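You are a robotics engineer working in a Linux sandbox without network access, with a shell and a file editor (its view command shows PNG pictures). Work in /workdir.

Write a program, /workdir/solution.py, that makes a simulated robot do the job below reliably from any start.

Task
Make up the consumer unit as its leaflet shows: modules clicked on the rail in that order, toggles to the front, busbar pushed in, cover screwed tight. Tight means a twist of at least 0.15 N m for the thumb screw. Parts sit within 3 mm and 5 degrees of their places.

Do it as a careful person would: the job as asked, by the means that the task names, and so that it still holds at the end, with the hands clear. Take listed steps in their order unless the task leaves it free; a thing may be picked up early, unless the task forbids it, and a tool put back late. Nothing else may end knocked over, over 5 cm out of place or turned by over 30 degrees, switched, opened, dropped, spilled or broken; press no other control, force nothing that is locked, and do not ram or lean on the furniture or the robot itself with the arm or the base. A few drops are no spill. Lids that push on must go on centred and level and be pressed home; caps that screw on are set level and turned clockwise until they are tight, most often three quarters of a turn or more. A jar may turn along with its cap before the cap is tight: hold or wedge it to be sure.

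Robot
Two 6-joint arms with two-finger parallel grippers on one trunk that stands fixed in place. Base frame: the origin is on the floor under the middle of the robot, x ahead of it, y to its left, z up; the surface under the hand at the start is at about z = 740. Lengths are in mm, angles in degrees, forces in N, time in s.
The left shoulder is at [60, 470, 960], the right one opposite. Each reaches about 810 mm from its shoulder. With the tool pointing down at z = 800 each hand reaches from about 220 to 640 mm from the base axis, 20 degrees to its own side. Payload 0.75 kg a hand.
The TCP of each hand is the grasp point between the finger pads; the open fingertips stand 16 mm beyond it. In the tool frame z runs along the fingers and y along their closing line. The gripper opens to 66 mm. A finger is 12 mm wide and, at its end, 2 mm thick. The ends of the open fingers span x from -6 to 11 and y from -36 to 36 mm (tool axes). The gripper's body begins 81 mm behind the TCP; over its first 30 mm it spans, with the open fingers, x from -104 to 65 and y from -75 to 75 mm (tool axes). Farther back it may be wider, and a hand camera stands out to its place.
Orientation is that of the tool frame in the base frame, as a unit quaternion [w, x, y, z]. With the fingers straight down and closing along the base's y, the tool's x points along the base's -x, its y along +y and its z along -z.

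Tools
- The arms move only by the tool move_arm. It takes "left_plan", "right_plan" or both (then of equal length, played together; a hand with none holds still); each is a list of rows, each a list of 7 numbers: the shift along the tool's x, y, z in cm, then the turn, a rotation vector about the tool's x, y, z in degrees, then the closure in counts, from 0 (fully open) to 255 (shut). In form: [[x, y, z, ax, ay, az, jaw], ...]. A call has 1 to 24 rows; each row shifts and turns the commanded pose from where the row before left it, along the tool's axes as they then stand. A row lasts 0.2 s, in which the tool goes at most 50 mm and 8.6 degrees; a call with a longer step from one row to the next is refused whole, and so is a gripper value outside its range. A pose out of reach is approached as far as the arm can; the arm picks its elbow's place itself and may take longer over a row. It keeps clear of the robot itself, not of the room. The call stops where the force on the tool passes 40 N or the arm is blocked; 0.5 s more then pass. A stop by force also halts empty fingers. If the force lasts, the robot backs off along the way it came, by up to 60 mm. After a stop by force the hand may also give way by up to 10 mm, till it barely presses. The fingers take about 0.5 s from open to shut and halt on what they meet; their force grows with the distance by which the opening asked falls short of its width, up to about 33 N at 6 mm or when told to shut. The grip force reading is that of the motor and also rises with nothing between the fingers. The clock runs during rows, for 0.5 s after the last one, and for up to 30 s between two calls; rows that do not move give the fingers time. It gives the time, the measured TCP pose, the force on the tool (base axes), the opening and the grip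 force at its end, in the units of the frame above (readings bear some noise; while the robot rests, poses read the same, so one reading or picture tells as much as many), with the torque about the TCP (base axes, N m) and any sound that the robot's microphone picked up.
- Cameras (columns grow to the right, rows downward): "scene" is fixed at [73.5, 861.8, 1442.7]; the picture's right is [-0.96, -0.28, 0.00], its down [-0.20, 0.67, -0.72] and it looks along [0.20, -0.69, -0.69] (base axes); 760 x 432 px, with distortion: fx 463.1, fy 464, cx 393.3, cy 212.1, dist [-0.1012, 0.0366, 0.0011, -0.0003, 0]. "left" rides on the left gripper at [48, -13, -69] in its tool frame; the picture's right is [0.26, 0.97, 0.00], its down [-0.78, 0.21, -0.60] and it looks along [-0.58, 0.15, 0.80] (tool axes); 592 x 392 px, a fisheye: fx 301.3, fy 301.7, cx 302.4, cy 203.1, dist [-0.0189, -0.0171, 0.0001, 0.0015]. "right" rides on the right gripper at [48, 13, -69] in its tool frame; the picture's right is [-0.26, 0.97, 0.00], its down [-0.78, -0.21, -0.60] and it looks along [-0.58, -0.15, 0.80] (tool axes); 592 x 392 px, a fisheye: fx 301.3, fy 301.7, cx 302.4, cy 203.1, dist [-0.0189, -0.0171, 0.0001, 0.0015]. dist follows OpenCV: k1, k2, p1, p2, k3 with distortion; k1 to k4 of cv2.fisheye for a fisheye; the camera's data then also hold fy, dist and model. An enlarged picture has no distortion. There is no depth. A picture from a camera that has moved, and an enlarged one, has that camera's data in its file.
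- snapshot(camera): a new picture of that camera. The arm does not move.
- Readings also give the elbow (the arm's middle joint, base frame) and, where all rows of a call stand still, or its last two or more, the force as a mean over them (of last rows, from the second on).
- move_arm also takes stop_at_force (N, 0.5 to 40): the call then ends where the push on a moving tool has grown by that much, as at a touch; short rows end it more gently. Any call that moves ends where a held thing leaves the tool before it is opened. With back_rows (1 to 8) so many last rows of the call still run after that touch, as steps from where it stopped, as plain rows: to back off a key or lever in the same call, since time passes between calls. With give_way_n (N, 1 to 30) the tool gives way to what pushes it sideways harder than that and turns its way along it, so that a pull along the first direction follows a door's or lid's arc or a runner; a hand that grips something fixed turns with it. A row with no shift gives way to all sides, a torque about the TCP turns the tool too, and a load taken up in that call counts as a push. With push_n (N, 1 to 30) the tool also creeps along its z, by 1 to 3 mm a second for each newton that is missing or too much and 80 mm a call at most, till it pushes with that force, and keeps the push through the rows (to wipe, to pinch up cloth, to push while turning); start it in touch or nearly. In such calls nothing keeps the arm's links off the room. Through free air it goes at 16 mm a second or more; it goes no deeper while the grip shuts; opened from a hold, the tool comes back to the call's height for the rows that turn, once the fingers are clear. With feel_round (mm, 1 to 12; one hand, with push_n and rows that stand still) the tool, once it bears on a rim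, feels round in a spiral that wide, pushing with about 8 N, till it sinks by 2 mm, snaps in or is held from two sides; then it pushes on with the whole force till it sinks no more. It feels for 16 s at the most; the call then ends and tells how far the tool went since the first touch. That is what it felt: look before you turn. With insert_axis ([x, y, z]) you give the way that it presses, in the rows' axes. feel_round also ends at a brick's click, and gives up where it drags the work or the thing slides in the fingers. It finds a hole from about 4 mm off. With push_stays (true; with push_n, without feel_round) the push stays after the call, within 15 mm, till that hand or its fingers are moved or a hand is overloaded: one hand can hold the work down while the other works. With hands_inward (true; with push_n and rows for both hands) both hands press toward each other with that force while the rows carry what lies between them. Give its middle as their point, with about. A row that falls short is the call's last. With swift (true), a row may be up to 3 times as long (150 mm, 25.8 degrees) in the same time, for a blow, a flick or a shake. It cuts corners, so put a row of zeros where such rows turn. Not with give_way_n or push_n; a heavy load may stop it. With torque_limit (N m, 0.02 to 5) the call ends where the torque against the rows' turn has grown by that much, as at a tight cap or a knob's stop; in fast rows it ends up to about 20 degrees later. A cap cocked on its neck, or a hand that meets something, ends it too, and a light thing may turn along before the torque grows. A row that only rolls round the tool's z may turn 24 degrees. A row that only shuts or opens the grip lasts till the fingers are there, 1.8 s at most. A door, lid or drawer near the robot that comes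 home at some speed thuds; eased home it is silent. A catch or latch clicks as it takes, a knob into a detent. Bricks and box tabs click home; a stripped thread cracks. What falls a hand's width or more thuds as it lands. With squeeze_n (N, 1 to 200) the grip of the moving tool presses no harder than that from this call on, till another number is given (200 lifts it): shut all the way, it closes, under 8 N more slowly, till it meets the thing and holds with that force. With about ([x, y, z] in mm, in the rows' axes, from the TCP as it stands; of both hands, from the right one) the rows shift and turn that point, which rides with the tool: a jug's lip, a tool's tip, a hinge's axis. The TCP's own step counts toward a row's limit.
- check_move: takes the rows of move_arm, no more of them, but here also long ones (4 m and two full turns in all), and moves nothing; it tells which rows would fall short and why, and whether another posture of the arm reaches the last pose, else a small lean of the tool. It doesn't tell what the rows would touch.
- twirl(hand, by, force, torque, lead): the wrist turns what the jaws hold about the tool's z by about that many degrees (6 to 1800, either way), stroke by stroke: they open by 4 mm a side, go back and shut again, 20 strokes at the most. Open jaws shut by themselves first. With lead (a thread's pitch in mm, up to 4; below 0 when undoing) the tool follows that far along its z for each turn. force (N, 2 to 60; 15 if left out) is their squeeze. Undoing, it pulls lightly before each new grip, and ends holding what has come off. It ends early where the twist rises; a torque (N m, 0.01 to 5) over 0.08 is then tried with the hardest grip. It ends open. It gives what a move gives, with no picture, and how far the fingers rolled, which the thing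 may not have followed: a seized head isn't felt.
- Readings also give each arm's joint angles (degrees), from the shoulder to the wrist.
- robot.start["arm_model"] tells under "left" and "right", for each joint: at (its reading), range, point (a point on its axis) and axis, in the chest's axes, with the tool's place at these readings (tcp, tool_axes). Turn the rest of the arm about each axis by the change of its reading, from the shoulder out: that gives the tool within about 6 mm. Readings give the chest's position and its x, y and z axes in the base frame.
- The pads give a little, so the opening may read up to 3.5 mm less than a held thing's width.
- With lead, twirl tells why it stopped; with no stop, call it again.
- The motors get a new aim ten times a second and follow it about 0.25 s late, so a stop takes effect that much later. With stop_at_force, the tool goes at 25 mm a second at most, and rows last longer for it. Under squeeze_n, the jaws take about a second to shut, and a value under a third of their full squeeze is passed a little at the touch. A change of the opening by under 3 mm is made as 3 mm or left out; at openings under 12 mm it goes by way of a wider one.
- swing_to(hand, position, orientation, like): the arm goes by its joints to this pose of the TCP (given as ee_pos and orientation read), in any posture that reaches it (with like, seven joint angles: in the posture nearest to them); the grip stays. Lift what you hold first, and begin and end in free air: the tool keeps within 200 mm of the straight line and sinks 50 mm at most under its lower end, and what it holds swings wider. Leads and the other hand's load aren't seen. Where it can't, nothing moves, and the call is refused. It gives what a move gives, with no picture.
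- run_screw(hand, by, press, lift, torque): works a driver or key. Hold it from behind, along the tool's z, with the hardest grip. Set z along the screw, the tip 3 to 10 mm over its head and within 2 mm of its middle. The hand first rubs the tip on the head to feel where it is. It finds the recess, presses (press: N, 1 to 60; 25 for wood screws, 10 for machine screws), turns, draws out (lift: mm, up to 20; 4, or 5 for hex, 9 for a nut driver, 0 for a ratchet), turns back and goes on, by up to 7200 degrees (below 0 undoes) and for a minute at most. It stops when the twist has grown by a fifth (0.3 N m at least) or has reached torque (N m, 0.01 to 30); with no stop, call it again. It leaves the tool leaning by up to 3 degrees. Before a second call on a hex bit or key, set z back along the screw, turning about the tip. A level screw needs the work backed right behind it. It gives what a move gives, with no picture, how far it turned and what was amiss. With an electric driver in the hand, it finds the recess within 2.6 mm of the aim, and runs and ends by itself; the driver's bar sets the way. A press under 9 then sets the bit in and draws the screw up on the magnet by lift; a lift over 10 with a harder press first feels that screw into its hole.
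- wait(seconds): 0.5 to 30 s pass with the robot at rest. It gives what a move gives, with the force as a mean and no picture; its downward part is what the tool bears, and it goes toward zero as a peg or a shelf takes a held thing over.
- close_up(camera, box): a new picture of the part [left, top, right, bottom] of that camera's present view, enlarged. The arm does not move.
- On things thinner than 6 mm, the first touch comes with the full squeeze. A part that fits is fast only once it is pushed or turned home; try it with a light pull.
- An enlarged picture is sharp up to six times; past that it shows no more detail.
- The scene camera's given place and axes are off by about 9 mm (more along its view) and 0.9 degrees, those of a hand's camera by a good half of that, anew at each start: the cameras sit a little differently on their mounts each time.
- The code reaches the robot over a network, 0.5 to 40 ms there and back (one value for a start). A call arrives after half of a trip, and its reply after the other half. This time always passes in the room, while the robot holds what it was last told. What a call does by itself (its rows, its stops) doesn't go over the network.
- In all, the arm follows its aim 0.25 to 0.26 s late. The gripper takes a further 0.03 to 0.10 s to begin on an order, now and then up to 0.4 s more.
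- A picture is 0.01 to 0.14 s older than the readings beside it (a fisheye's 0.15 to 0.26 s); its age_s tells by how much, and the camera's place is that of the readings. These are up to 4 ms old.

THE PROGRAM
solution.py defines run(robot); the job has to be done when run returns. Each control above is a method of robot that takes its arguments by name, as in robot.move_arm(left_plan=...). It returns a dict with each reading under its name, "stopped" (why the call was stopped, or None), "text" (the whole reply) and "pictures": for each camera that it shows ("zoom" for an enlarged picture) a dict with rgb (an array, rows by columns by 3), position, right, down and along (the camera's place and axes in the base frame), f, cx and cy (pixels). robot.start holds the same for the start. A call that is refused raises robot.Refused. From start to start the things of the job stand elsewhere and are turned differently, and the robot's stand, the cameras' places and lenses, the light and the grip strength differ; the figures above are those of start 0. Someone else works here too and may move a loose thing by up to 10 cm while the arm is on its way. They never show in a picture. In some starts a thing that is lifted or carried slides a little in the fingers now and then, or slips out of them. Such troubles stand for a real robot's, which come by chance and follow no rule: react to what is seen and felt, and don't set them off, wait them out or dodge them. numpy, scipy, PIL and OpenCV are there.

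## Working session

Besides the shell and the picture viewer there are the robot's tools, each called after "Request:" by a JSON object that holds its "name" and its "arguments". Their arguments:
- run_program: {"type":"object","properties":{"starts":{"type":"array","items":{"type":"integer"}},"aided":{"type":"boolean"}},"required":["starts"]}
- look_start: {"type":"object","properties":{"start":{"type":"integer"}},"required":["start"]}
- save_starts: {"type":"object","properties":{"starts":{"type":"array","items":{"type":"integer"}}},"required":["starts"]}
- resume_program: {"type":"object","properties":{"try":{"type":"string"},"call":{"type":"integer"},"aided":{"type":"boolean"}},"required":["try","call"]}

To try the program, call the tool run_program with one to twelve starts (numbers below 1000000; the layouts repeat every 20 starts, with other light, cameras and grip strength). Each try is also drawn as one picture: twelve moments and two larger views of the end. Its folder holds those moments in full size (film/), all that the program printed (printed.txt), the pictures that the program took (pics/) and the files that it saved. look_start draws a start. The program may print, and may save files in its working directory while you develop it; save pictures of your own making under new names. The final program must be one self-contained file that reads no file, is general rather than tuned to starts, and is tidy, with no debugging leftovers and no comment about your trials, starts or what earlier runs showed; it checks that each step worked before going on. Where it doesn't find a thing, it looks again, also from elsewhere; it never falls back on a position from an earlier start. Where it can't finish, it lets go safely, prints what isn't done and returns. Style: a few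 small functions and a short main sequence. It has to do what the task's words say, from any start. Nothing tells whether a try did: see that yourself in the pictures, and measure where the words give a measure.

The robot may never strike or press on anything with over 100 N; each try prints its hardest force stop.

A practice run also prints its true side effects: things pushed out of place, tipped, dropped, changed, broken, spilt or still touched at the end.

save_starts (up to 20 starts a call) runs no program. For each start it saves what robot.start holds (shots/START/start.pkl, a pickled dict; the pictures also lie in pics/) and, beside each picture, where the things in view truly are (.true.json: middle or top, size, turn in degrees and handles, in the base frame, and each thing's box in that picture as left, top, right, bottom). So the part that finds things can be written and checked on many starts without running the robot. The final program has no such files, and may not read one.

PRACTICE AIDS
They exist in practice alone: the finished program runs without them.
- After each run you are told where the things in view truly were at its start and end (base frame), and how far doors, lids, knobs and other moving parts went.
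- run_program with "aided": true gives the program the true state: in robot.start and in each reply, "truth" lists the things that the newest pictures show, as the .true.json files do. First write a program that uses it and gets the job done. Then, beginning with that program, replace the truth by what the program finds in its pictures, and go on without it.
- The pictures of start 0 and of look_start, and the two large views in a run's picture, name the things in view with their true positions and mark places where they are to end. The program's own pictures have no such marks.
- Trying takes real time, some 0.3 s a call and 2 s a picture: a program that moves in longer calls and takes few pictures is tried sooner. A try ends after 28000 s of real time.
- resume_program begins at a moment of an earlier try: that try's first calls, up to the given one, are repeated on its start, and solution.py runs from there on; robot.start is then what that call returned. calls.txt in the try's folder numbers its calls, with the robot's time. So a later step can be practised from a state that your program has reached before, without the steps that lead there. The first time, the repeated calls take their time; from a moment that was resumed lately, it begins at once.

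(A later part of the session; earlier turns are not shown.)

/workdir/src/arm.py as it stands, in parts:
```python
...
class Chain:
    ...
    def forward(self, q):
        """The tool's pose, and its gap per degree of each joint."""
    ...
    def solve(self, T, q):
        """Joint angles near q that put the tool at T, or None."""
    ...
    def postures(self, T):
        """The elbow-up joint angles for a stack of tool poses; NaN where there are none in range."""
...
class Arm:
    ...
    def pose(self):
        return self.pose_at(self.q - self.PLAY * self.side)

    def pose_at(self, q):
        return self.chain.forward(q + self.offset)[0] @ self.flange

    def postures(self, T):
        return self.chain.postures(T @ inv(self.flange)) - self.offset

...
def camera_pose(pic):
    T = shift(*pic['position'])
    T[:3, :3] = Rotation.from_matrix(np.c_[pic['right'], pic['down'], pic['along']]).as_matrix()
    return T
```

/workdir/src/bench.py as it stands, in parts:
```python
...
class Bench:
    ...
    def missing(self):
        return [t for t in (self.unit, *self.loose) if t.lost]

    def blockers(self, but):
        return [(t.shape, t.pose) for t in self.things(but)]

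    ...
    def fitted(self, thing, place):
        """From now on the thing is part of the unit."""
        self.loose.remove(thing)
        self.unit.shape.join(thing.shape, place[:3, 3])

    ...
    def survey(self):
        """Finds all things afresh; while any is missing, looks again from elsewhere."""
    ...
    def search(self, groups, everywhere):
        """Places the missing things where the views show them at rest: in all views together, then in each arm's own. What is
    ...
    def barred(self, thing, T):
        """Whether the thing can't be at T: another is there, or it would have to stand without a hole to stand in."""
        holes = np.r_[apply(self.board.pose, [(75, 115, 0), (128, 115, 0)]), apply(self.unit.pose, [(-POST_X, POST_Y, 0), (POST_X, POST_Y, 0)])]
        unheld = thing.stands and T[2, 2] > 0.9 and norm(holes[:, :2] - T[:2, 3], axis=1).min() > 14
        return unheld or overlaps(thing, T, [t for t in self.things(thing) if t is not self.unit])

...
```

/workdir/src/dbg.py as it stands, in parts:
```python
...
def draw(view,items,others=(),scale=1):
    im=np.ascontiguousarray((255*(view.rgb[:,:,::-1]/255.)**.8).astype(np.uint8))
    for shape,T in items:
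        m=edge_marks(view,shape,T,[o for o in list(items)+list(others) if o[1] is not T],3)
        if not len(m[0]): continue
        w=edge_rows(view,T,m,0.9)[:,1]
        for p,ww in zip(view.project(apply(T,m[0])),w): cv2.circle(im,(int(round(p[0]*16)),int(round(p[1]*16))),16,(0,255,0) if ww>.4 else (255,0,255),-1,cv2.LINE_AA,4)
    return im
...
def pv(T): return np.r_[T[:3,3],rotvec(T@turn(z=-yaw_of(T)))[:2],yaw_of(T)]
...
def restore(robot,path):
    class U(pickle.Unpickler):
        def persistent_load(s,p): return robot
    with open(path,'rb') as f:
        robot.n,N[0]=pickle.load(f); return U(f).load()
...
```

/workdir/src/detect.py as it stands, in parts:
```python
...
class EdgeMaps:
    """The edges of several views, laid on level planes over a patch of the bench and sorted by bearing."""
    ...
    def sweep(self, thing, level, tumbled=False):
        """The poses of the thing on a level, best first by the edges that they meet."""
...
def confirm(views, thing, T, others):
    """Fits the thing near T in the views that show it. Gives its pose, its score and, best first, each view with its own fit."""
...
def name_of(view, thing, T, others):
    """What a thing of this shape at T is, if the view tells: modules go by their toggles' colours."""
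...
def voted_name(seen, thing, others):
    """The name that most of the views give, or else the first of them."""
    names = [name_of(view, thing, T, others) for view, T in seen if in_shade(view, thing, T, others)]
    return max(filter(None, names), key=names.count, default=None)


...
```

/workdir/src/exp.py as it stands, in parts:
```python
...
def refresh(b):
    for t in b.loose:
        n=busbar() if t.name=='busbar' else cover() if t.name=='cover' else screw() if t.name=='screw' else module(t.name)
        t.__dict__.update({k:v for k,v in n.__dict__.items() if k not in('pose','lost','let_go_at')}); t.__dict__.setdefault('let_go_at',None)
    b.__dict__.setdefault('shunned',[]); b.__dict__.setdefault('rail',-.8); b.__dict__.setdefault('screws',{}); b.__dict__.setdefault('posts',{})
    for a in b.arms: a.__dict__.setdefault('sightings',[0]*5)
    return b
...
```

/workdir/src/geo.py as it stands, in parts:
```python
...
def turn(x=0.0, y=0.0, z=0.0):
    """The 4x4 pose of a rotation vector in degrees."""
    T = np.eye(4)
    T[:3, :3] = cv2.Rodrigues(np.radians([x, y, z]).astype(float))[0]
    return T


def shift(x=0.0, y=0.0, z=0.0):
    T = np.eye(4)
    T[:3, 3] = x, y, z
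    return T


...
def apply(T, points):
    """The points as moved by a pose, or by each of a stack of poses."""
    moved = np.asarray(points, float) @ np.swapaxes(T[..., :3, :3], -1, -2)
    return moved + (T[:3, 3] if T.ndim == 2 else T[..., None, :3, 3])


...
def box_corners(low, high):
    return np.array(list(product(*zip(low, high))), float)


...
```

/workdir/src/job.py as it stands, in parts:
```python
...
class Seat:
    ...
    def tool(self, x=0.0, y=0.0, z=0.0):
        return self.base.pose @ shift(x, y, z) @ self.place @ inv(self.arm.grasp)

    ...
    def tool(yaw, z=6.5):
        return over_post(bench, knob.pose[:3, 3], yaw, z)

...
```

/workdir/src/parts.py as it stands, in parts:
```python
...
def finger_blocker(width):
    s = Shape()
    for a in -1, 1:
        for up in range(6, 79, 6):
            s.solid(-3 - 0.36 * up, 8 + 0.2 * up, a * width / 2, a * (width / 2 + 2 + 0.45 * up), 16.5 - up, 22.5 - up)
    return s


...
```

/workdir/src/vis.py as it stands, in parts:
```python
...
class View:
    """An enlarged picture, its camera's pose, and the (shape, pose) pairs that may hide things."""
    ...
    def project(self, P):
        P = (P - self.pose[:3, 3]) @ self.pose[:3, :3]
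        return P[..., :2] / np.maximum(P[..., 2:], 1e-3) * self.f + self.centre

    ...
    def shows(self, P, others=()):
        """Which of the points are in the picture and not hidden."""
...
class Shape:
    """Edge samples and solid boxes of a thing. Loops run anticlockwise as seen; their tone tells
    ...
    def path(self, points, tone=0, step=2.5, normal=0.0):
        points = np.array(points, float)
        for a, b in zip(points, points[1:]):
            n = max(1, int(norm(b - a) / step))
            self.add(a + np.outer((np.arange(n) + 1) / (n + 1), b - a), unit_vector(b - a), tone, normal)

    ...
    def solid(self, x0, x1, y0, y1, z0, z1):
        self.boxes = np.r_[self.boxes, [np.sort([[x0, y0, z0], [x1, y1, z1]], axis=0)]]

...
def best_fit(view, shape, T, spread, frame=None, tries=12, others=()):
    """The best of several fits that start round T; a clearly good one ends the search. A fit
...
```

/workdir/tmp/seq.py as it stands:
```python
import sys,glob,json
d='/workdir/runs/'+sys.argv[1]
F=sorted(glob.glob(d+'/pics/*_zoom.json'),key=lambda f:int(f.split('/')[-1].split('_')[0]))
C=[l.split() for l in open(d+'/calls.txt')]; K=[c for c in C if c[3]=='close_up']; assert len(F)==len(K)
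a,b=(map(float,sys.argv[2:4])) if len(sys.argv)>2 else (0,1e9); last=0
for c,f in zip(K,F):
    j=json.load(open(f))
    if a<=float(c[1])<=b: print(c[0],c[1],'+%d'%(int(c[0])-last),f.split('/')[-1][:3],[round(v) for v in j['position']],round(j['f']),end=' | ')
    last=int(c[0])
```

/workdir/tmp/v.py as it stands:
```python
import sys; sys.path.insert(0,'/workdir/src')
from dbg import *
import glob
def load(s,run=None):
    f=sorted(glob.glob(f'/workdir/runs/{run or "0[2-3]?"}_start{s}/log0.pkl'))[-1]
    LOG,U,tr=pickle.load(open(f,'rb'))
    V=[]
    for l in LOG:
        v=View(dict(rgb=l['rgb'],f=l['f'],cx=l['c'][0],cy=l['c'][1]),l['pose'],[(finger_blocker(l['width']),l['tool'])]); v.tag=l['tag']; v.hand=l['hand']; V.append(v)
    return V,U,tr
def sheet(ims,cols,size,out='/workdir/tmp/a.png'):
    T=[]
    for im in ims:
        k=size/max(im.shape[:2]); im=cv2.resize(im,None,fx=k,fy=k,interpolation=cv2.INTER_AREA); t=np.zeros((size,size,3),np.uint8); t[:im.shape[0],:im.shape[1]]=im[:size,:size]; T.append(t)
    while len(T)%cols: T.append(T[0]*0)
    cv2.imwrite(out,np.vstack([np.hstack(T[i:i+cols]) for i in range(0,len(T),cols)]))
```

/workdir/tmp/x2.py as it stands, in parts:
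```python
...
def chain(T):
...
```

```bash
cd /workdir/tmp; cat > lean.py <<'E'
from v import *
from exp import *
class R: start={}; Refused=Exception; n=0
def views_of(f):
    LOG,U,tr=pickle.load(open(f,'rb')); V=[]
    for l in LOG:
        v=View(dict(rgb=l['rgb'],f=l['f'],cx=l['c'][0],cy=l['c'][1]),l['pose'],[(finger_blocker(l['width']),l['tool'])]); v.tag=l['tag']; v.hand=l['hand']; V.append(v)
    return V
if __name__=='__main__':
    b=refresh(restore(R(),'/workdir/runs/045_start119/ck_7.pkl'))
    V=[v for v in views_of('/workdir/runs/045_start119/log0.pkl') if v.tag=='s']
    y=[t for t in b.loose if t.name=='yellow'][0]; bl=[t for t in b.loose if t.name=='blank'][0]
    print(pv(bl.pose), apply(bl.pose,bl.middle))
    mid=apply(bl.pose,bl.middle)+[-1,-34,0]
    T=shift(*mid)@turn(x=-47)@turn(z=-89.5)@shift(*-y.middle)
    others=b.blockers(y)
    ims=[]
    for v in V:
        if v.shows(apply(T,y.corners)).mean()>.45:
            G,s=best_fit(v,y.shape,T,(4,4,4,4,4,4),shift(*mid),12,others)
            print(v.hand,v.pose[:3,3].round(),'%.2f'%s,pv(G),name_of(v,y,G,others),getattr(name_of,'tint',None),b.barred(y,G))
            im=draw(v,[(y.shape,G)],others); u,w=v.project(mid).astype(int); ims.append(im[max(w-110,0):w+110,max(u-110,0):u+110])
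    sheet(ims,4,420)
    T2,s,seen=confirm(V,y,T,others); print(pv(T2),s,voted_name(seen,y,others),b.barred(y,T2))
E
python3 lean.py
```

```text
[395.51 -21.5  750.91 -20.13  -0.59 -89.48] [395.18 -10.61 780.62]
right [ 317. -139. 1143.] 0.91 [394.68 -69.44 752.93 -48.17  -0.57 -91.04] yellow [ 0.01 -0.06 -0.86] False
right [ 270.  -82. 1081.] 0.91 [395.18 -66.12 754.41 -47.25  -0.45 -89.33] yellow [ 0.    0.   -0.58] False
left [ 307.  160. 1132.] 0.83 [396.   -69.86 754.73 -48.22  -0.62 -89.7 ] yellow [-0.03 -0.18 -1.02] False
left [ 310.  113. 1136.] 0.78 [394.32 -68.86 754.78 -47.95  -0.37 -89.78] yellow [-0.01 -0.15 -0.94] False
left [ 345.   75. 1119.] 0.82 [393.36 -68.51 755.47 -47.74  -0.41 -89.73] yellow [-0.   -0.14 -0.92] False
right [ 320. -142. 1094.] 0.88 [395.37 -68.6  754.04 -47.27  -0.43 -89.18] yellow [ 0.04 -0.11 -1.03] False
right [ 291.  -86. 1098.] 0.90 [395.85 -68.31 753.36 -47.16  -0.21 -88.72] yellow [ 0.07 -0.1  -1.  ] False
right [ 352.  -74. 1094.] 0.96 [394.43 -67.47 754.41 -46.83  -0.41 -89.38] yellow [ 0.23  0.08 -0.78] False
right [ 319.  -92. 1107.] 0.91 [395.54 -68.89 753.36 -47.15  -0.52 -89.57] yellow [ 0.15 -0.01 -0.91] False
left [ 310.  152. 1096.] 0.83 [394.88 -70.46 755.62 -47.88  -0.15 -89.7 ] yellow [-0.02 -0.18 -0.99] False
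[394.64 -69.12 754.2  -48.3   -0.4  -89.19] 0.9300927778844357 yellow False
```

View /workdir/tmp/a.png

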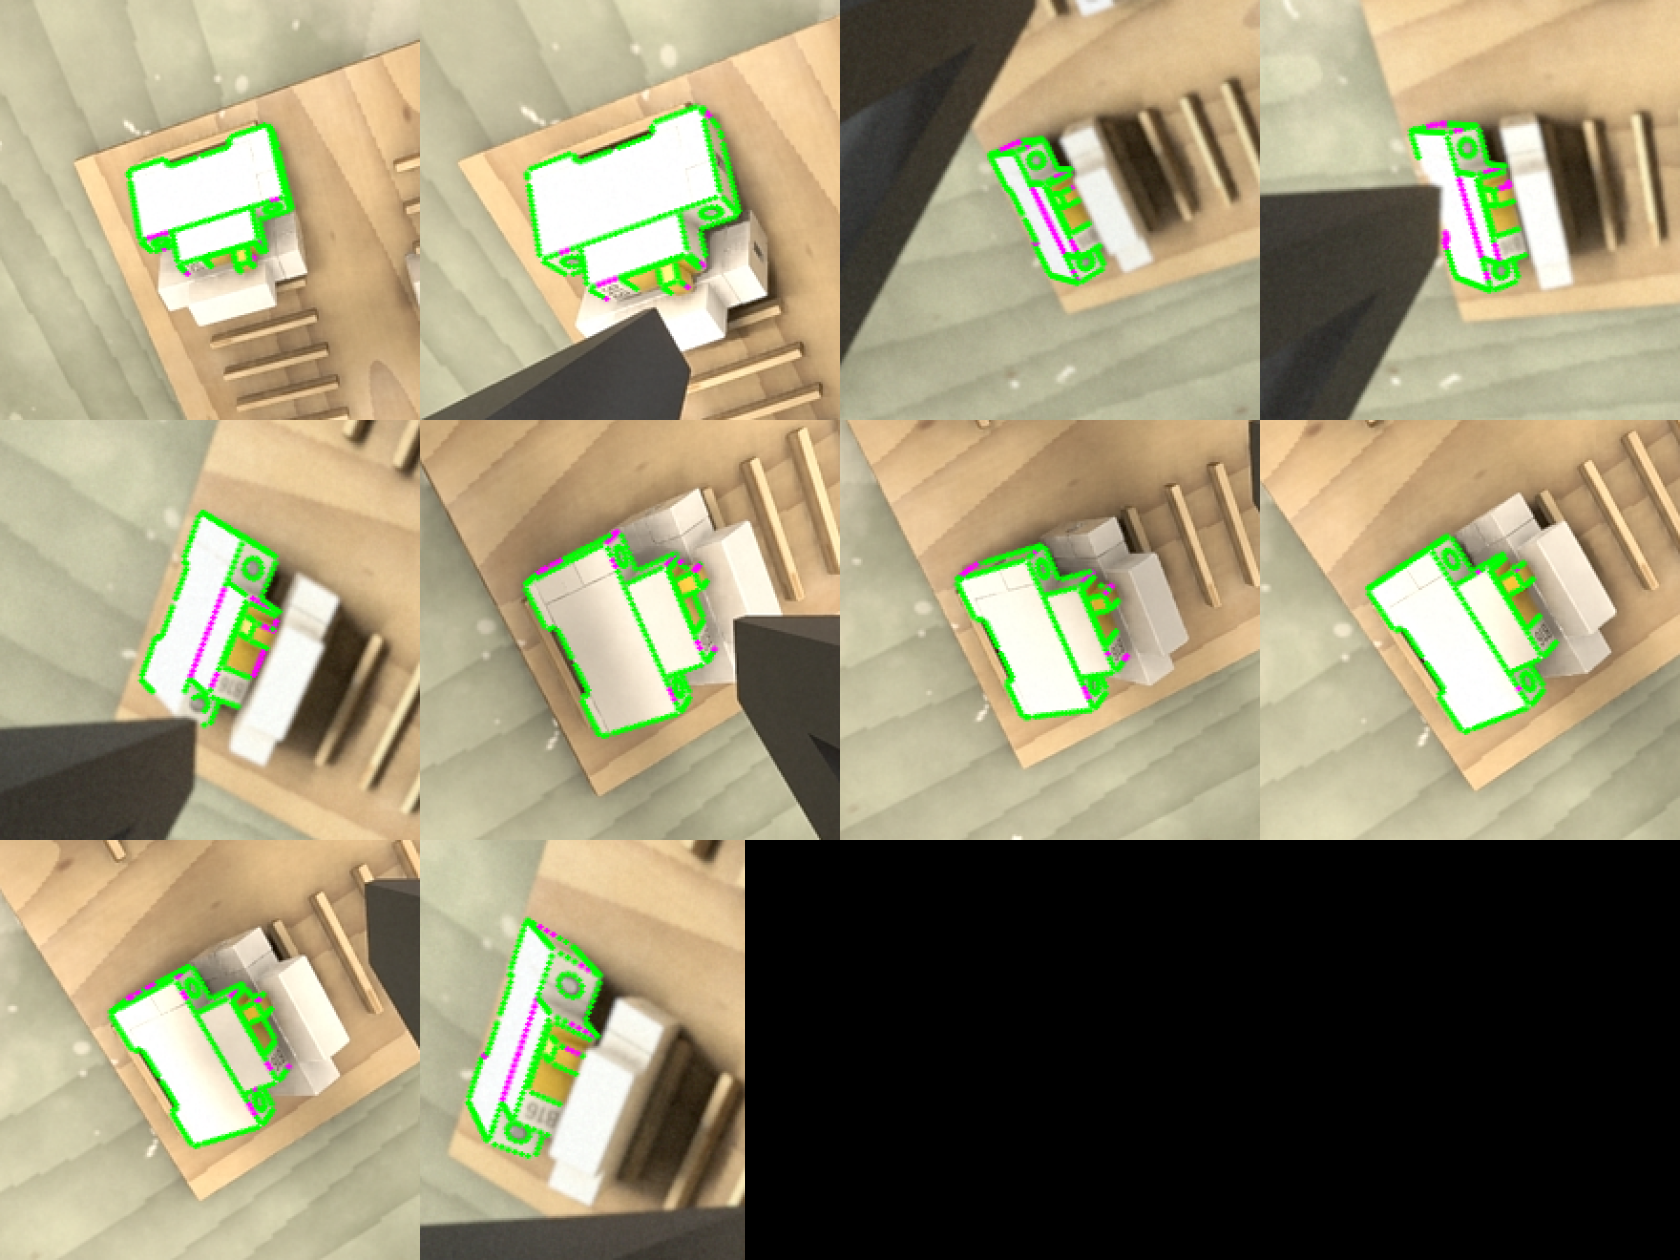

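```bash
cd /workdir/tmp; cat > lean2.py <<'E'
from lean import *
b=refresh(restore(R(),'/workdir/runs/045_start119/ck_7.pkl'))
V=[v for v in views_of('/workdir/runs/045_start119/log0.pkl') if v.tag=='s']
y=[t for t in b.loose if t.name=='yellow'][0]
true=np.array([394.6,-43,779]); print(len(V))
for nm,near in ('near',np.array([395,-63])+[[-110],[110]]),('all',apply(b.unit.pose, box_corners((-540, -200, 0), (540, 230, 0)))[:, :2]):
  for VV in V[:8],V[:16],V,[v for v in V if v.hand=='right']:
    t=time.time(); maps=EdgeMaps(VV,near.min(0),near.max(0),2.0); P=maps.sweep(y,b.level,True); t=time.time()-t
    P=[T for T in P if not b.barred(y,T)]
    print(nm,len(VV),'%.1f s'%t,[(i,apply(T,y.middle).round(),T[:3,2].round(2)) for i,T in enumerate(P) if norm(apply(T,y.middle)[:2]-true[:2])<16][:3])
    print('    top',[apply(T,y.middle).round()[:2].tolist() for T in P[:10]])
E
python3 lean2.py; nproc
```

```text
24
near 8 9.0 s [(1, array([397., -49., 788.]), array([-0.01,  0.97,  0.26])), (8, array([385., -51., 783.]), array([-0.96, -0.13, -0.26]))]
    top [[401.0, 13.0], [397.0, -49.0], [401.0, 41.0], [415.0, 29.0], [419.0, 47.0], [387.0, 47.0], [483.0, -149.0], [357.0, -59.0], [385.0, -51.0], [291.0, -7.0]]
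near 16 10.0 s [(0, array([395., -41., 775.]), array([0.  , 0.71, 0.71]))]
    top [[395.0, -41.0], [401.0, 13.0], [397.0, 43.0], [413.0, 43.0], [383.0, 45.0], [419.0, -49.0], [415.0, 17.0], [383.0, -59.0], [417.0, 29.0], [407.0, -57.0]]
near 24 12.3 s [(0, array([395., -41., 775.]), array([0.  , 0.71, 0.71])), (2, array([395., -51., 788.]), array([-0.01,  0.97,  0.26]))]
    top [[395.0, -41.0], [401.0, 13.0], [395.0, -51.0], [397.0, 47.0], [409.0, 41.0], [381.0, 39.0], [413.0, 31.0], [419.0, -51.0], [407.0, -57.0], [377.0, -59.0]]
near 6 8.3 s [(0, array([395., -41., 775.]), array([0.  , 0.71, 0.71]))]
    top [[395.0, -41.0], [385.0, -61.0], [371.0, 23.0], [413.0, 47.0], [419.0, 35.0], [397.0, 47.0], [379.0, 39.0], [371.0, 41.0], [285.0, 43.0], [393.0, -69.0]]
all 8 27.0 s [(59, array([393., -43., 783.]), array([0.  , 0.87, 0.5 ])), (125, array([385., -51., 783.]), array([-0.96, -0.13, -0.26]))]
    top [[301.0, 409.0], [521.0, 219.0], [315.0, 333.0], [315.0, 351.0], [317.0, 391.0], [307.0, 353.0], [317.0, 297.0], [301.0, 333.0], [317.0, 415.0], [309.0, 315.0]]
all 16 29.6 s [(31, array([395., -41., 775.]), array([0.  , 0.71, 0.71])), (48, array([397., -51., 788.]), array([-0.01,  0.97,  0.26]))]
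    top [[315.0, 351.0], [301.0, 409.0], [315.0, 333.0], [301.0, 375.0], [315.0, 391.0], [317.0, 423.0], [301.0, 333.0], [301.0, 387.0], [315.0, 297.0], [325.0, 423.0]]
all 24 30.8 s [(55, array([395., -51., 788.]), array([-0.01,  0.97,  0.26]))]
    top [[299.0, 409.0], [315.0, 333.0], [315.0, 351.0], [301.0, 379.0], [317.0, 315.0], [301.0, 333.0], [315.0, 297.0], [317.0, 417.0], [325.0, 391.0], [307.0, 351.0]]
all 6 21.2 s [(4, array([395., -41., 775.]), array([0.  , 0.71, 0.71]))]
    top [[491.0, 149.0], [499.0, 163.0], [507.0, 143.0], [509.0, 111.0], [395.0, -41.0], [517.0, 121.0], [513.0, 199.0], [515.0, 161.0], [481.0, 157.0], [475.0, 143.0]]
2
```

```bash
cd /workdir/tmp; python3 seq.py 043_start119 230 412; echo; echo; python3 seq.py 043_start119 800 1540 | tr '|' '\n' | grep -v " 364 $" | tr '\n' '|'
```

```text
142 237.5 +3 170 [323, 153, 918] 522 | 148 247.5 +6 177 [310, 596, 1113] 364 | 150 249.7 +2 179 [357, 465, 1113] 364 | 152 251.6 +2 181 [411, 370, 1090] 364 | 154 253.8 +2 183 [407, 226, 1084] 364 | 156 255.7 +2 185 [308, 147, 1077] 364 | 158 257.7 +2 187 [326, 99, 1089] 364 | 161 264.8 +3 191 [325, -130, 1110] 364 | 163 266.9 +2 193 [267, -31, 1158] 364 | 165 299.1 +2 196 [402, -120, 1146] 364 | 167 301.4 +2 198 [262, -20, 1139] 364 | 169 303.4 +2 200 [360, -14, 1148] 364 | 172 309.5 +3 203 [267, 559, 1074] 364 | 174 311.8 +2 205 [280, 527, 1087] 364 | 176 314.0 +2 207 [385, 428, 1075] 364 | 178 316.3 +2 210 [390, 243, 1077] 364 | 180 318.7 +2 212 [263, 91, 1086] 364 | 182 351.1 +2 215 [425, 574, 1103] 364 | 184 353.0 +2 217 [404, 459, 1134] 364 | 186 355.0 +2 219 [420, 344, 1088] 364 | 188 356.9 +2 221 [409, 240, 1071] 364 | 190 358.9 +2 223 [340, 180, 1108] 364 | 193 366.4 +3 226 [267, -209, 1096] 364 | 195 368.8 +2 228 [224, -57, 1109] 364 | 199 409.8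 +4 233 [269, 102, 920] 505 | 201 411.2 +2 235 [268, 102, 908] 541 | 

 386 859.6 +5 431 [289, 104, 1110] 221 | 501 1200.7 +5 551 [249, 62, 1106] 221 | |
```

```bash
cd /workdir/tmp; cat > rep.py <<'E'
from lean import *
import copy
def rebuilt(b,run,k):
    p=f'/workdir/runs/{run}/pics/{k:03d}_zoom'; j=json.load(open(p+'.json')); j['rgb']=cv2.imread(p+'.png')[:,:,::-1]
    C=camera_pose(j); hand=j.get('camera') or j.get('of')
    best=None
    for a in b.arms:
        T=C@inv(a.read_mount); q=a.chain.postures(T)
        if hand in('left','right') and a.hand!=hand or np.isnan(q).any(): continue
        q=a.chain.solve(T,q); c=norm(T[:2,3]-a.chain.points[0,:2])
        if best is None or c<best[0]: best=c,a,q
    _,a,q=best; P=a.pose_at(q); v=View(j,P@a.mount,[(finger_blocker(66),P)]); v.hand=a.hand; return v
def ids(run,a,z):
    return [int(f.split('/')[-1][:3]) for f in sorted(glob.glob(f'/workdir/runs/{run}/pics/*_zoom.json')) if a<=int(f.split('/')[-1].split('_')[0])<=z]
if __name__=='__main__':
    print({k:v for k,v in json.load(open('/workdir/runs/043_start119/pics/310_zoom.json')).items()})
    import dbg; dbg.log=print
    b=refresh(restore(R(),'/workdir/runs/045_start119/ck_7.pkl'))
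    y=[t for t in b.loose if t.name=='yellow'][0]; bl=[t for t in b.loose if t.name=='blank'][0]
    y.pose=shift(395,-63,748)@turn(z=-89.5); bl.pose=shift(395,-18,748)@turn(z=-89.5)
    for t in b.unit,*b.loose: t.lost=True
    V=[]
    for i,(a,z) in enumerate([(310,325),(328,343),(346,363)]):
        V+=[rebuilt(b,'043_start119',k) for k in ids('043_start119',a,z)]
        print('round',i,[v.hand[0] for v in V])
        b.search([[v for v in V if v.hand==h] for h in('left','right')],i==2)
        print('missing',[t.name for t in b.missing()])
        if not b.missing(): break
E
time python3 rep.py
```

```text
{'position': [377.5, 588.8, 1073.7], 'right': [-0.9814, 0.0712, 0.1779], 'down': [0.1357, 0.914, 0.3823], 'along': [-0.1353, 0.3994, -0.9068], 'f': 364.3, 'cx': 301.7, 'cy': 433.7, 'age_s': 0.191}
round 0 ['l', 'l', 'l', 'l', 'l', 'l', 'r', 'r']
found unit 0.8 0.83 [286.49 332.74 747.66  -0.     0.   -89.34]
found cover 0.8 0.88 [293.72 617.21 747.66   0.     0.   -89.56]
found green 0.8 0.81 [259.25  31.43 747.66  -0.     0.   -89.56]
found busbar 0.8 0.92 [430.87 363.68 747.66  -0.    -0.   -89.33]
found screw 0.8 0.87 [431.52 259.51 749.66   0.     0.   156.79]
found screw 0.8 0.86 [432.26 206.29 749.66   0.     0.   131.8 ]
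found blank 0.72 0.76 [395.47 -20.48 750.64 -20.02  -0.06 -89.85]
missing ['yellow']
round 1 ['l', 'l', 'l', 'l', 'l', 'l', 'r', 'r', 'r', 'r', 'l', 'l', 'l', 'l', 'l', 'l']
found yellow 0.8 0.83 [394.88 -67.87 754.01 -46.64  -0.52 -89.44]
missing []
real	1m38.367s
user	1m37.782s
sys	0m0.296s
```

```bash
cd /workdir/tmp; cat > off.py <<'E'
"""calibrates offline from the pictures of a try"""
from rep import *
import dbg
class Done(Exception): pass
class Fake:
    Refused=KeyError
    def __init__(s,run,no):
        s.start=pickle.load(open(f'/workdir/shots/{no}/start.pkl','rb')); s.run=run; s.k=ids(run,0,9999); s.i=0
        s.r={k:v for k,v in s.start.items() if k.startswith(('left','right'))}; s.r['stopped']=None; s.r['t']=0
    def move_arm(s,**kw):
        h='left' if 'left_plan' in kw else 'right'; a=getattr(s.b,h)
        s.r[h+'_grip_width']=float(np.interp(kw[h+'_plan'][-1][6],[0,90,170,255],[65.9,42.9,21.9,0]))
        q=a.q+a.lead; T=a.chain.forward(q)[0]; x,y,z,w=Rotation.from_matrix(T[:3,:3]).as_quat()
        s.r[h+'_ee_pos']=T[:3,3]; s.r[h+'_orientation']=[w,x,y,z]; s.r[h+'_joint angles']=np.insert(q,2,0)
        return dict(s.r)
    def close_up(s,camera,box):
        p=f'/workdir/runs/{s.run}/pics/{s.k[s.i]:03d}_zoom'; s.i+=1; j=json.load(open(p+'.json')); j['rgb']=cv2.imread(p+'.png')[:,:,::-1].copy()
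        a=getattr(s.b,camera); q=a.chain.postures(camera_pose(j)@inv(a.read_mount)); assert np.isfinite(q).all(); a.q=q
        return dict(pictures=dict(zoom=j))
def bench_of(run,no):
    f=f'/workdir/tmp/b_{run}.pkl'
    if not os.path.exists(f):
        dbg.show=lambda *a:0
        r=Fake(run,no); b=r.b=new(r); b.survey()
        for a in b.arms: a.robot=None; a.reply={a.hand+'_grip_width':66,'t':0}
        pickle.dump(b,open(f,'wb'))
    return refresh(pickle.load(open(f,'rb')))
if __name__=='__main__':
    dbg.log=print; bench_of(sys.argv[1],int(sys.argv[1].split('start')[1]))
E
(python3 off.py 043_start116 > o116.txt 2>&1 &) ; time python3 off.py 043_start119 | tail -22 | cut -c1-170; tail -18 o116.txt | cut -c1-170
```

```text
offsets [ 0.56 -0.11 -0.31 -1.58  2.09  3.63] [ 1.26  0.11 -0.24 -3.02  0.4  -0.82] worst 1.5 unit [286.17 330.32 749.71   0.     0.   -89.61]
cal right [40. 12. 85. 52. 72. -6.] score 0.91 [ 1.58 -1.64 -2.38 -0.26  0.19  0.06] 9
offsets [ 0.42 -0.11 -0.31 -1.56  2.09  3.72] [ 1.12  0.24 -0.41 -2.73  0.61 -1.3 ] worst 1.4 unit [286.44 330.71 749.73   0.     0.   -89.36]
cal right [ 61.  13.  90.  22.  44. -45.] score 0.90 [-0.35  2.4   4.    0.24  0.09 -0.  ] 10
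offsets [ 0.37 -0.11 -0.31 -1.55  2.1   3.8 ] [ 0.96  0.32 -0.34 -2.57  0.61 -1.69] worst 1.4 unit [286.52 330.77 749.79   0.     0.   -89.22]
cal right [ 32.  31.  65.  46.  79. -83.] score 0.91 [-4.16 -2.74 -1.04 -0.13  0.35  0.2 ] 11
offsets [ 0.46 -0.1  -0.28 -1.55  2.05  3.79] [ 0.99  0.12  0.22 -2.25  0.08 -1.96] worst 1.5 unit [286.26 330.48 749.41   0.     0.   -89.32]
board [(np.float64(0.68), array([ 1.67, 29.55, -0.27])), (np.float64(0.54), array([-133.11,   30.39,   -0.25])), (np.float64(0.5), array([-94.51,  30.32,  -0.22])), (np.f
found unit 0.8 0.90 [287.18 330.65 749.41  -0.    -0.   -89.28]
found cover 0.8 0.88 [294.2  615.99 749.41  -0.     0.   -89.35]
found black 0.8 0.86 [257.53  90.25 749.41  -0.     0.   -89.39]
found red 0.8 0.84 [391.92 141.44 749.41   0.    -0.   -89.38]
found yellow 0.8 0.81 [256.77 149.74 749.41  -0.    -0.   -89.68]
found green 0.8 0.80 [258.9   30.05 749.41  -0.    -0.   -89.16]
found blank 0.8 0.82 [394.3  -20.65 749.41  -0.    -0.   -88.76]
found busbar 0.8 0.87 [430.35 362.39 749.97  -0.29   5.07 -89.41]
found screw 0.8 0.83 [ 430.84  258.34  751.41    0.     -0.   -154.55]
found screw 0.8 0.80 [430.84 203.98 751.41   0.     0.   -29.1 ]
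found blue 0.72 0.80 [258.61 -18.97 749.41  -0.    -0.   -89.31]
found blue 0.72 0.77 [393.36  30.57 749.41  -0.     0.   -89.34]
found green 0.72 0.75 [392.64  80.84 749.41  -0.     0.   -89.4 ]
found yellow 0.72 0.77 [395.59 -65.62 749.41  -0.     0.   -90.14]
offsets [ 0.53  0.12  0.16 -1.86  0.28 -3.03] [ 0.32 -0.05 -0.23  0.17  0.53 -4.2 ] worst 0.9 unit [288.19 117.83 747.39   0.     0.   -89.09]
cal right [ 49.  40.  52.  22.  86. -57.] score 0.90 [-0.9   1.68  1.05 -0.22  0.04  0.11] 11
offsets [ 0.43  0.11  0.13 -1.87  0.32 -3.07] [ 0.27  0.06 -0.41  0.13  0.59 -4.23] worst 1.0 unit [288.83 118.31 747.66   0.     0.   -89.04]
board [(np.float64(0.7), array([-0.24, 29.77,  0.33])), (np.float64(0.62), array([-27.68,  29.57,   0.34])), (np.float64(0.59), array([27.8 , 29.81,  0.35])), (np.float64
found unit 0.8 0.93 [288.21 118.5  747.66  -0.     0.   -88.96]
found cover 0.8 0.95 [291.77 404.26 747.66   0.     0.   -89.02]
found black 0.8 0.88 [ 264.01 -121.53  747.66   -0.     -0.    -89.  ]
found red 0.8 0.86 [396.45 -68.83 747.66  -0.     0.   -88.91]
found green 0.8 0.91 [ 397.49 -128.67  747.66   -0.      0.    -89.04]
found blue 0.8 0.88 [ 265.6  -231.66  747.66    0.      0.    -89.21]
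found blue 0.8 0.86 [ 398.42 -179.    747.66   -0.      0.    -89.12]
found yellow 0.8 0.84 [ 402.17 -273.48  747.66   -0.     -0.    -89.11]
found green 0.8 0.82 [ 264.92 -181.74  747.66   -0.     -0.    -89.19]
found yellow 0.8 0.82 [262.73 -61.57 747.66  -0.    -0.   -89.32]
found blank 0.8 0.93 [ 401.34 -228.76  747.66    0.     -0.    -89.49]
found busbar 0.8 0.95 [432.95 151.55 747.66   0.    -0.   -89.09]
found screw 0.8 0.94 [434.36  46.23 749.66   0.     0.    36.6 ]
found screw 0.8 0.91 [ 435.37   -7.3   749.66    0.      0.   -156.35]
real	0m28.850s
user	0m27.644s
sys	0m0.673s
```

```bash
cd /workdir/tmp; cat > s116.py <<'E'
from off import *
run='043_start116'
def state():
    b=bench_of(run,116)
    for n,x in MODULES[:6]:
        c=[t for t in b.loose if t.name==n]; t=min(c,key=lambda t:t.pose[1,3]) if n=='yellow' else max(c,key=lambda t:t.pose[1,3])
        b.fitted(t,shift(x,RAIL_Y,SEAT_Z))
    return b,[t for t in b.loose if t.name=='yellow'][0]
def left(b,k,w=66):
    p=f'/workdir/runs/{run}/pics/{k:03d}_zoom'; j=json.load(open(p+'.json')); j['rgb']=cv2.imread(p+'.png')[:,:,::-1]
    a=b.left; T=camera_pose(j)@inv(a.read_mount); q=a.chain.solve(T,a.chain.postures(T)); P=a.pose_at(q); v=View(j,P@a.mount,[(finger_blocker(w),P)]); v.tool=P; v.q=q; return v
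if __name__=='__main__':
    b,y=state(); ims=[]
    print([k for k in ids(run,150,404)])
    stand=Shape(); stand.solid(-300,STAND_X,-800,800,b.level+60,b.level+90)
    for k in 404,407,417,427,443,445:
        v=left(b,k,62)
        best=max((best_fit(v,y.shape,shift(x,yy,b.level)@turn(z=yw),(5,5,1,.5,.5,4),None,6,[(stand,np.eye(4))]) for x in(190,200) for yy in(-90,-80,-70) for yw in (180,0,170,190)),key=lambda r:r[1])
        print(k,'%.2f'%best[1],pv(best[0]),'tool',v.tool[:3,3].round(1),v.tool[:3,2].round(2),'q',v.q.round(),'tips in thing',apply(inv(best[0])@v.tool,[2.5,0,16.4]).round(1))
        ims.append(draw(v,[(y.shape,best[0])],[(stand,np.eye(4))]))
    sheet(ims,3,540)
E
python3 s116.py
```

```text
[153, 155, 161, 173, 175, 180, 185, 187, 190, 200, 202, 209, 221, 223, 229, 231, 233, 236, 250, 252, 257, 269, 271, 283, 285, 287, 294, 297, 299, 302, 314, 316, 321, 332, 334, 342, 346, 348, 351, 360, 363, 371, 383, 385, 390, 392, 394, 397, 404]
404 0.72 [ 195.58  -85.96  748.35   -0.53   -0.02 -175.56] tool [195.9 -86.  856.2] [ 0.   -0.01 -1.  ] q [76. 52. 46.  2. 81. 83.] tips in thing [ 2.2  1.1 91.5]
407 0.74 [ 195.01  -85.78  748.75   -0.41   -0.03 -175.62] tool [193.9 -84.5 837. ] [-0.01  0.   -1.  ] q [76. 53. 47.  2. 79. 83.] tips in thing [ 3.6 -0.9 71.9]
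417 0.38 [ 194.43  -65.37  748.28   -0.13   -0.46 -179.74] tool [195.8 -85.4 843.6] [ 0.   -0.01 -1.  ] q [76. 52. 48.  2. 79. 84.] tips in thing [ 0.5 20.6 78.9]
427 0.44 [202.06 -69.23 747.94  -0.09  -0.12  -0.08] tool [194.7 -85.8 839. ] [-0.   -0.01 -1.  ] q [76. 52. 48.  2. 78. 84.] tips in thing [ -9.7 -17.2  74.7]
443 0.44 [196.84 -85.92 747.79  -0.14   0.25 179.88] tool [197.1 -85.9 861.9] [ 0.   -0.02 -1.  ] q [76. 51. 47.  2. 81. 83.] tips in thing [ 2.6  0.8 97.7]
445 0.49 [ 201.04  -63.55  747.28    0.4     0.08 -179.94] tool [196.2 -94.7 837.6] [-0.   -0.01 -1.  ] q [76. 56. 41.  2. 82. 83.] tips in thing [ 7.5 31.  74.1]
```

View /workdir/tmp/a.png

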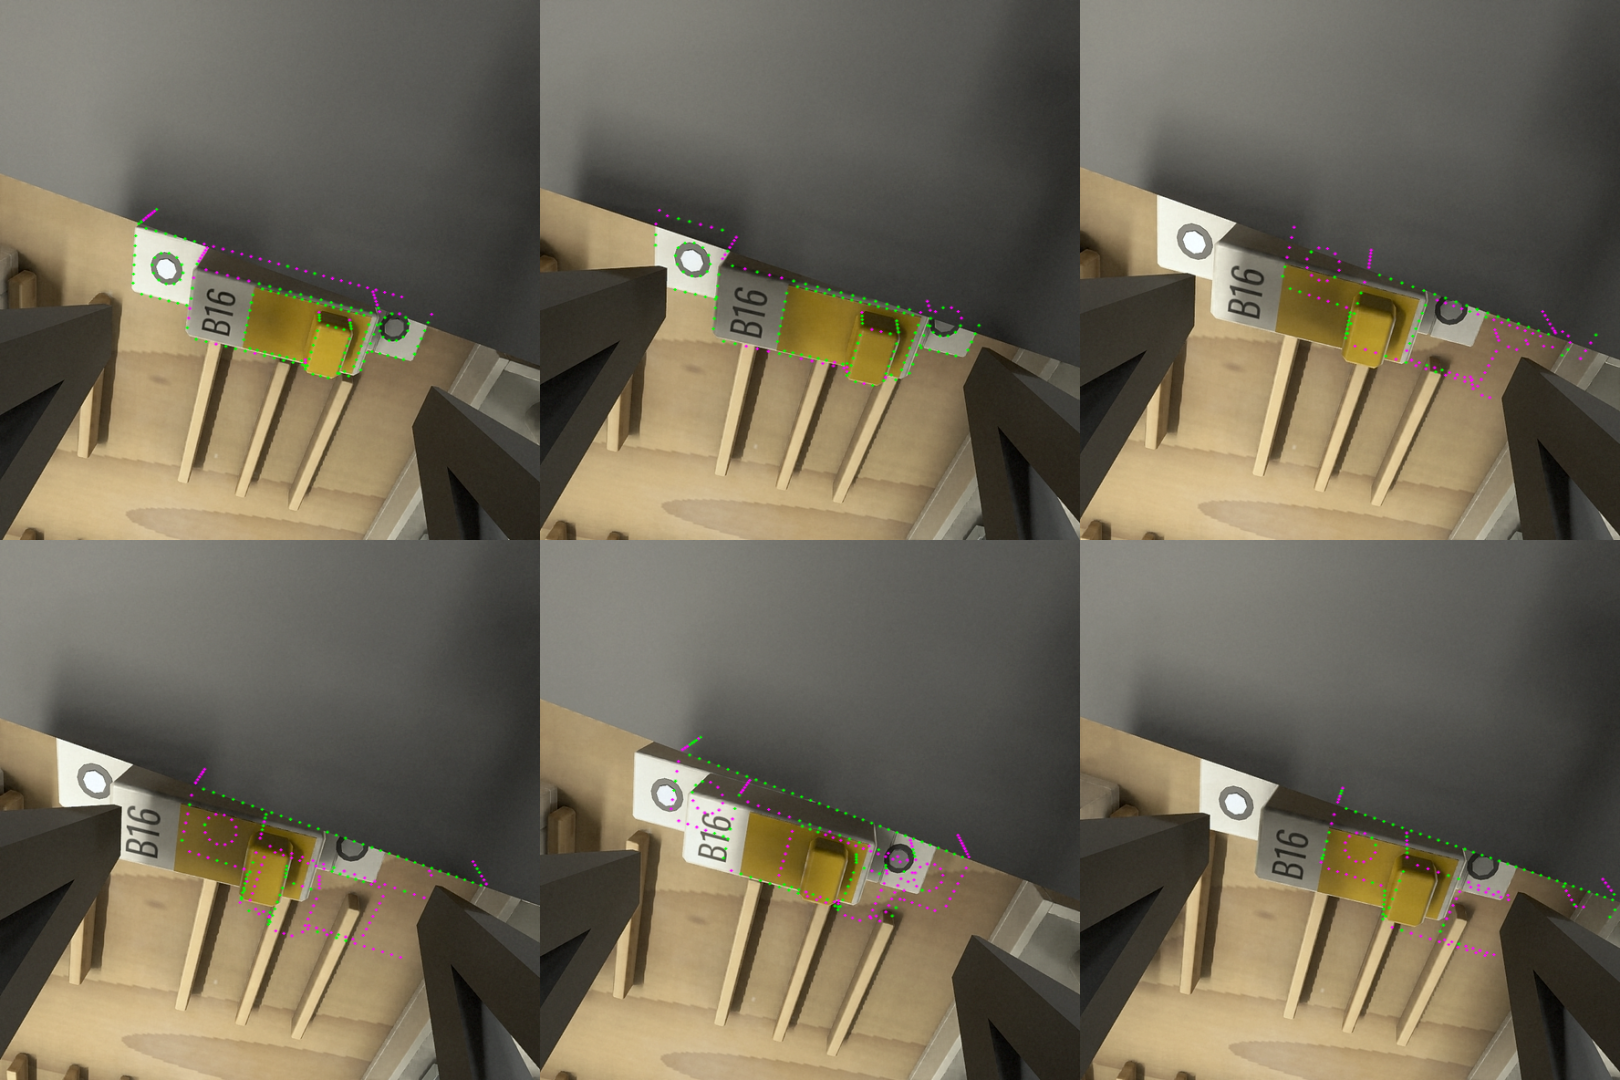

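```bash
cd /workdir/tmp; cat > st.py <<'E'
from s116 import *
b,y=state()
rows=[]
for k in 404,407,417,427,443,445,453:
    v=left(b,k); h,w=v.rgb.shape[:2]; g=v.rgb.astype(float)
    woody=(g[...,0]-g[...,2])>25
    for u in (5,25,45):
        c=np.argmax(woody[:,u]); r=v.pose[:3,:3]@[(u-v.centre[0])/v.f,(c-.5-v.centre[1])/v.f,1]; e=v.pose[:3,3]
        rows.append((e[0],e[2],r[0]/r[2])); print(k,u,c,[round(e[0]+r[0]/r[2]*(z-e[2]),1) for z in (820,830,840,850)])
R_=np.array(rows); A=np.c_[np.ones(len(R_)),-R_[:,2]]; print(np.linalg.lstsq(A,R_[:,0]-R_[:,2]*R_[:,1],rcond=None)[0], b.level)
ims=[]
for k in 474,476,485,494,464,479:
    v=rebuilt(b,run,k); im=v.rgb[:,:,::-1].copy()
    for (x,z),c in (((172,838),(0,0,255)),((178,838),(0,255,0)),((178,810),(255,0,0))):
        for p in v.project(np.array([(x,yy,z) for yy in range(-400,500,10)],float)): cv2.circle(im,tuple(np.int32(p).tolist()),1,c,-1)
    ims.append(im)
sheet(ims,3,600)
E
python3 st.py
```

```text
404 5 192 [np.float64(181.1), np.float64(178.2), np.float64(175.3), np.float64(172.4)]
404 25 199 [np.float64(181.1), np.float64(178.2), np.float64(175.3), np.float64(172.4)]
404 45 206 [np.float64(181.0), np.float64(178.1), np.float64(175.2), np.float64(172.3)]
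407 5 207 [np.float64(182.0), np.float64(178.2), np.float64(174.4), np.float64(170.6)]
407 25 214 [np.float64(182.0), np.float64(178.2), np.float64(174.5), np.float64(170.7)]
407 45 221 [np.float64(182.1), np.float64(178.3), np.float64(174.5), np.float64(170.7)]
417 5 184 [np.float64(182.0), np.float64(178.7), np.float64(175.3), np.float64(172.0)]
417 25 192 [np.float64(182.2), np.float64(178.8), np.float64(175.4), np.float64(172.1)]
417 45 199 [np.float64(182.2), np.float64(178.8), np.float64(175.4), np.float64(172.0)]
427 5 197 [np.float64(182.6), np.float64(178.9), np.float64(175.2), np.float64(171.4)]
427 25 204 [np.float64(182.6), np.float64(178.9), np.float64(175.2), np.float64(171.5)]
427 45 211 [np.float64(182.6), np.float64(178.9), np.float64(175.2), np.float64(171.5)]
443 5 175 [np.float64(180.5), np.float64(177.9), np.float64(175.4), np.float64(172.8)]
443 25 183 [np.float64(180.6), np.float64(178.0), np.float64(175.4), np.float64(172.8)]
443 45 190 [np.float64(180.5), np.float64(178.0), np.float64(175.4), np.float64(172.8)]
445 5 195 [np.float64(181.8), np.float64(178.3), np.float64(174.8), np.float64(171.3)]
445 25 202 [np.float64(181.8), np.float64(178.3), np.float64(174.8), np.float64(171.3)]
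445 45 209 [np.float64(181.8), np.float64(178.3), np.float64(174.8), np.float64(171.3)]
453 5 48 [np.float64(180.2), np.float64(178.5), np.float64(176.8), np.float64(175.1)]
453 25 55 [np.float64(180.0), np.float64(178.3), np.float64(176.6), np.float64(174.9)]
453 45 63 [np.float64(180.0), np.float64(178.3), np.float64(176.6), np.float64(174.9)]
[177.89 831.59] 747.6607187097597
```

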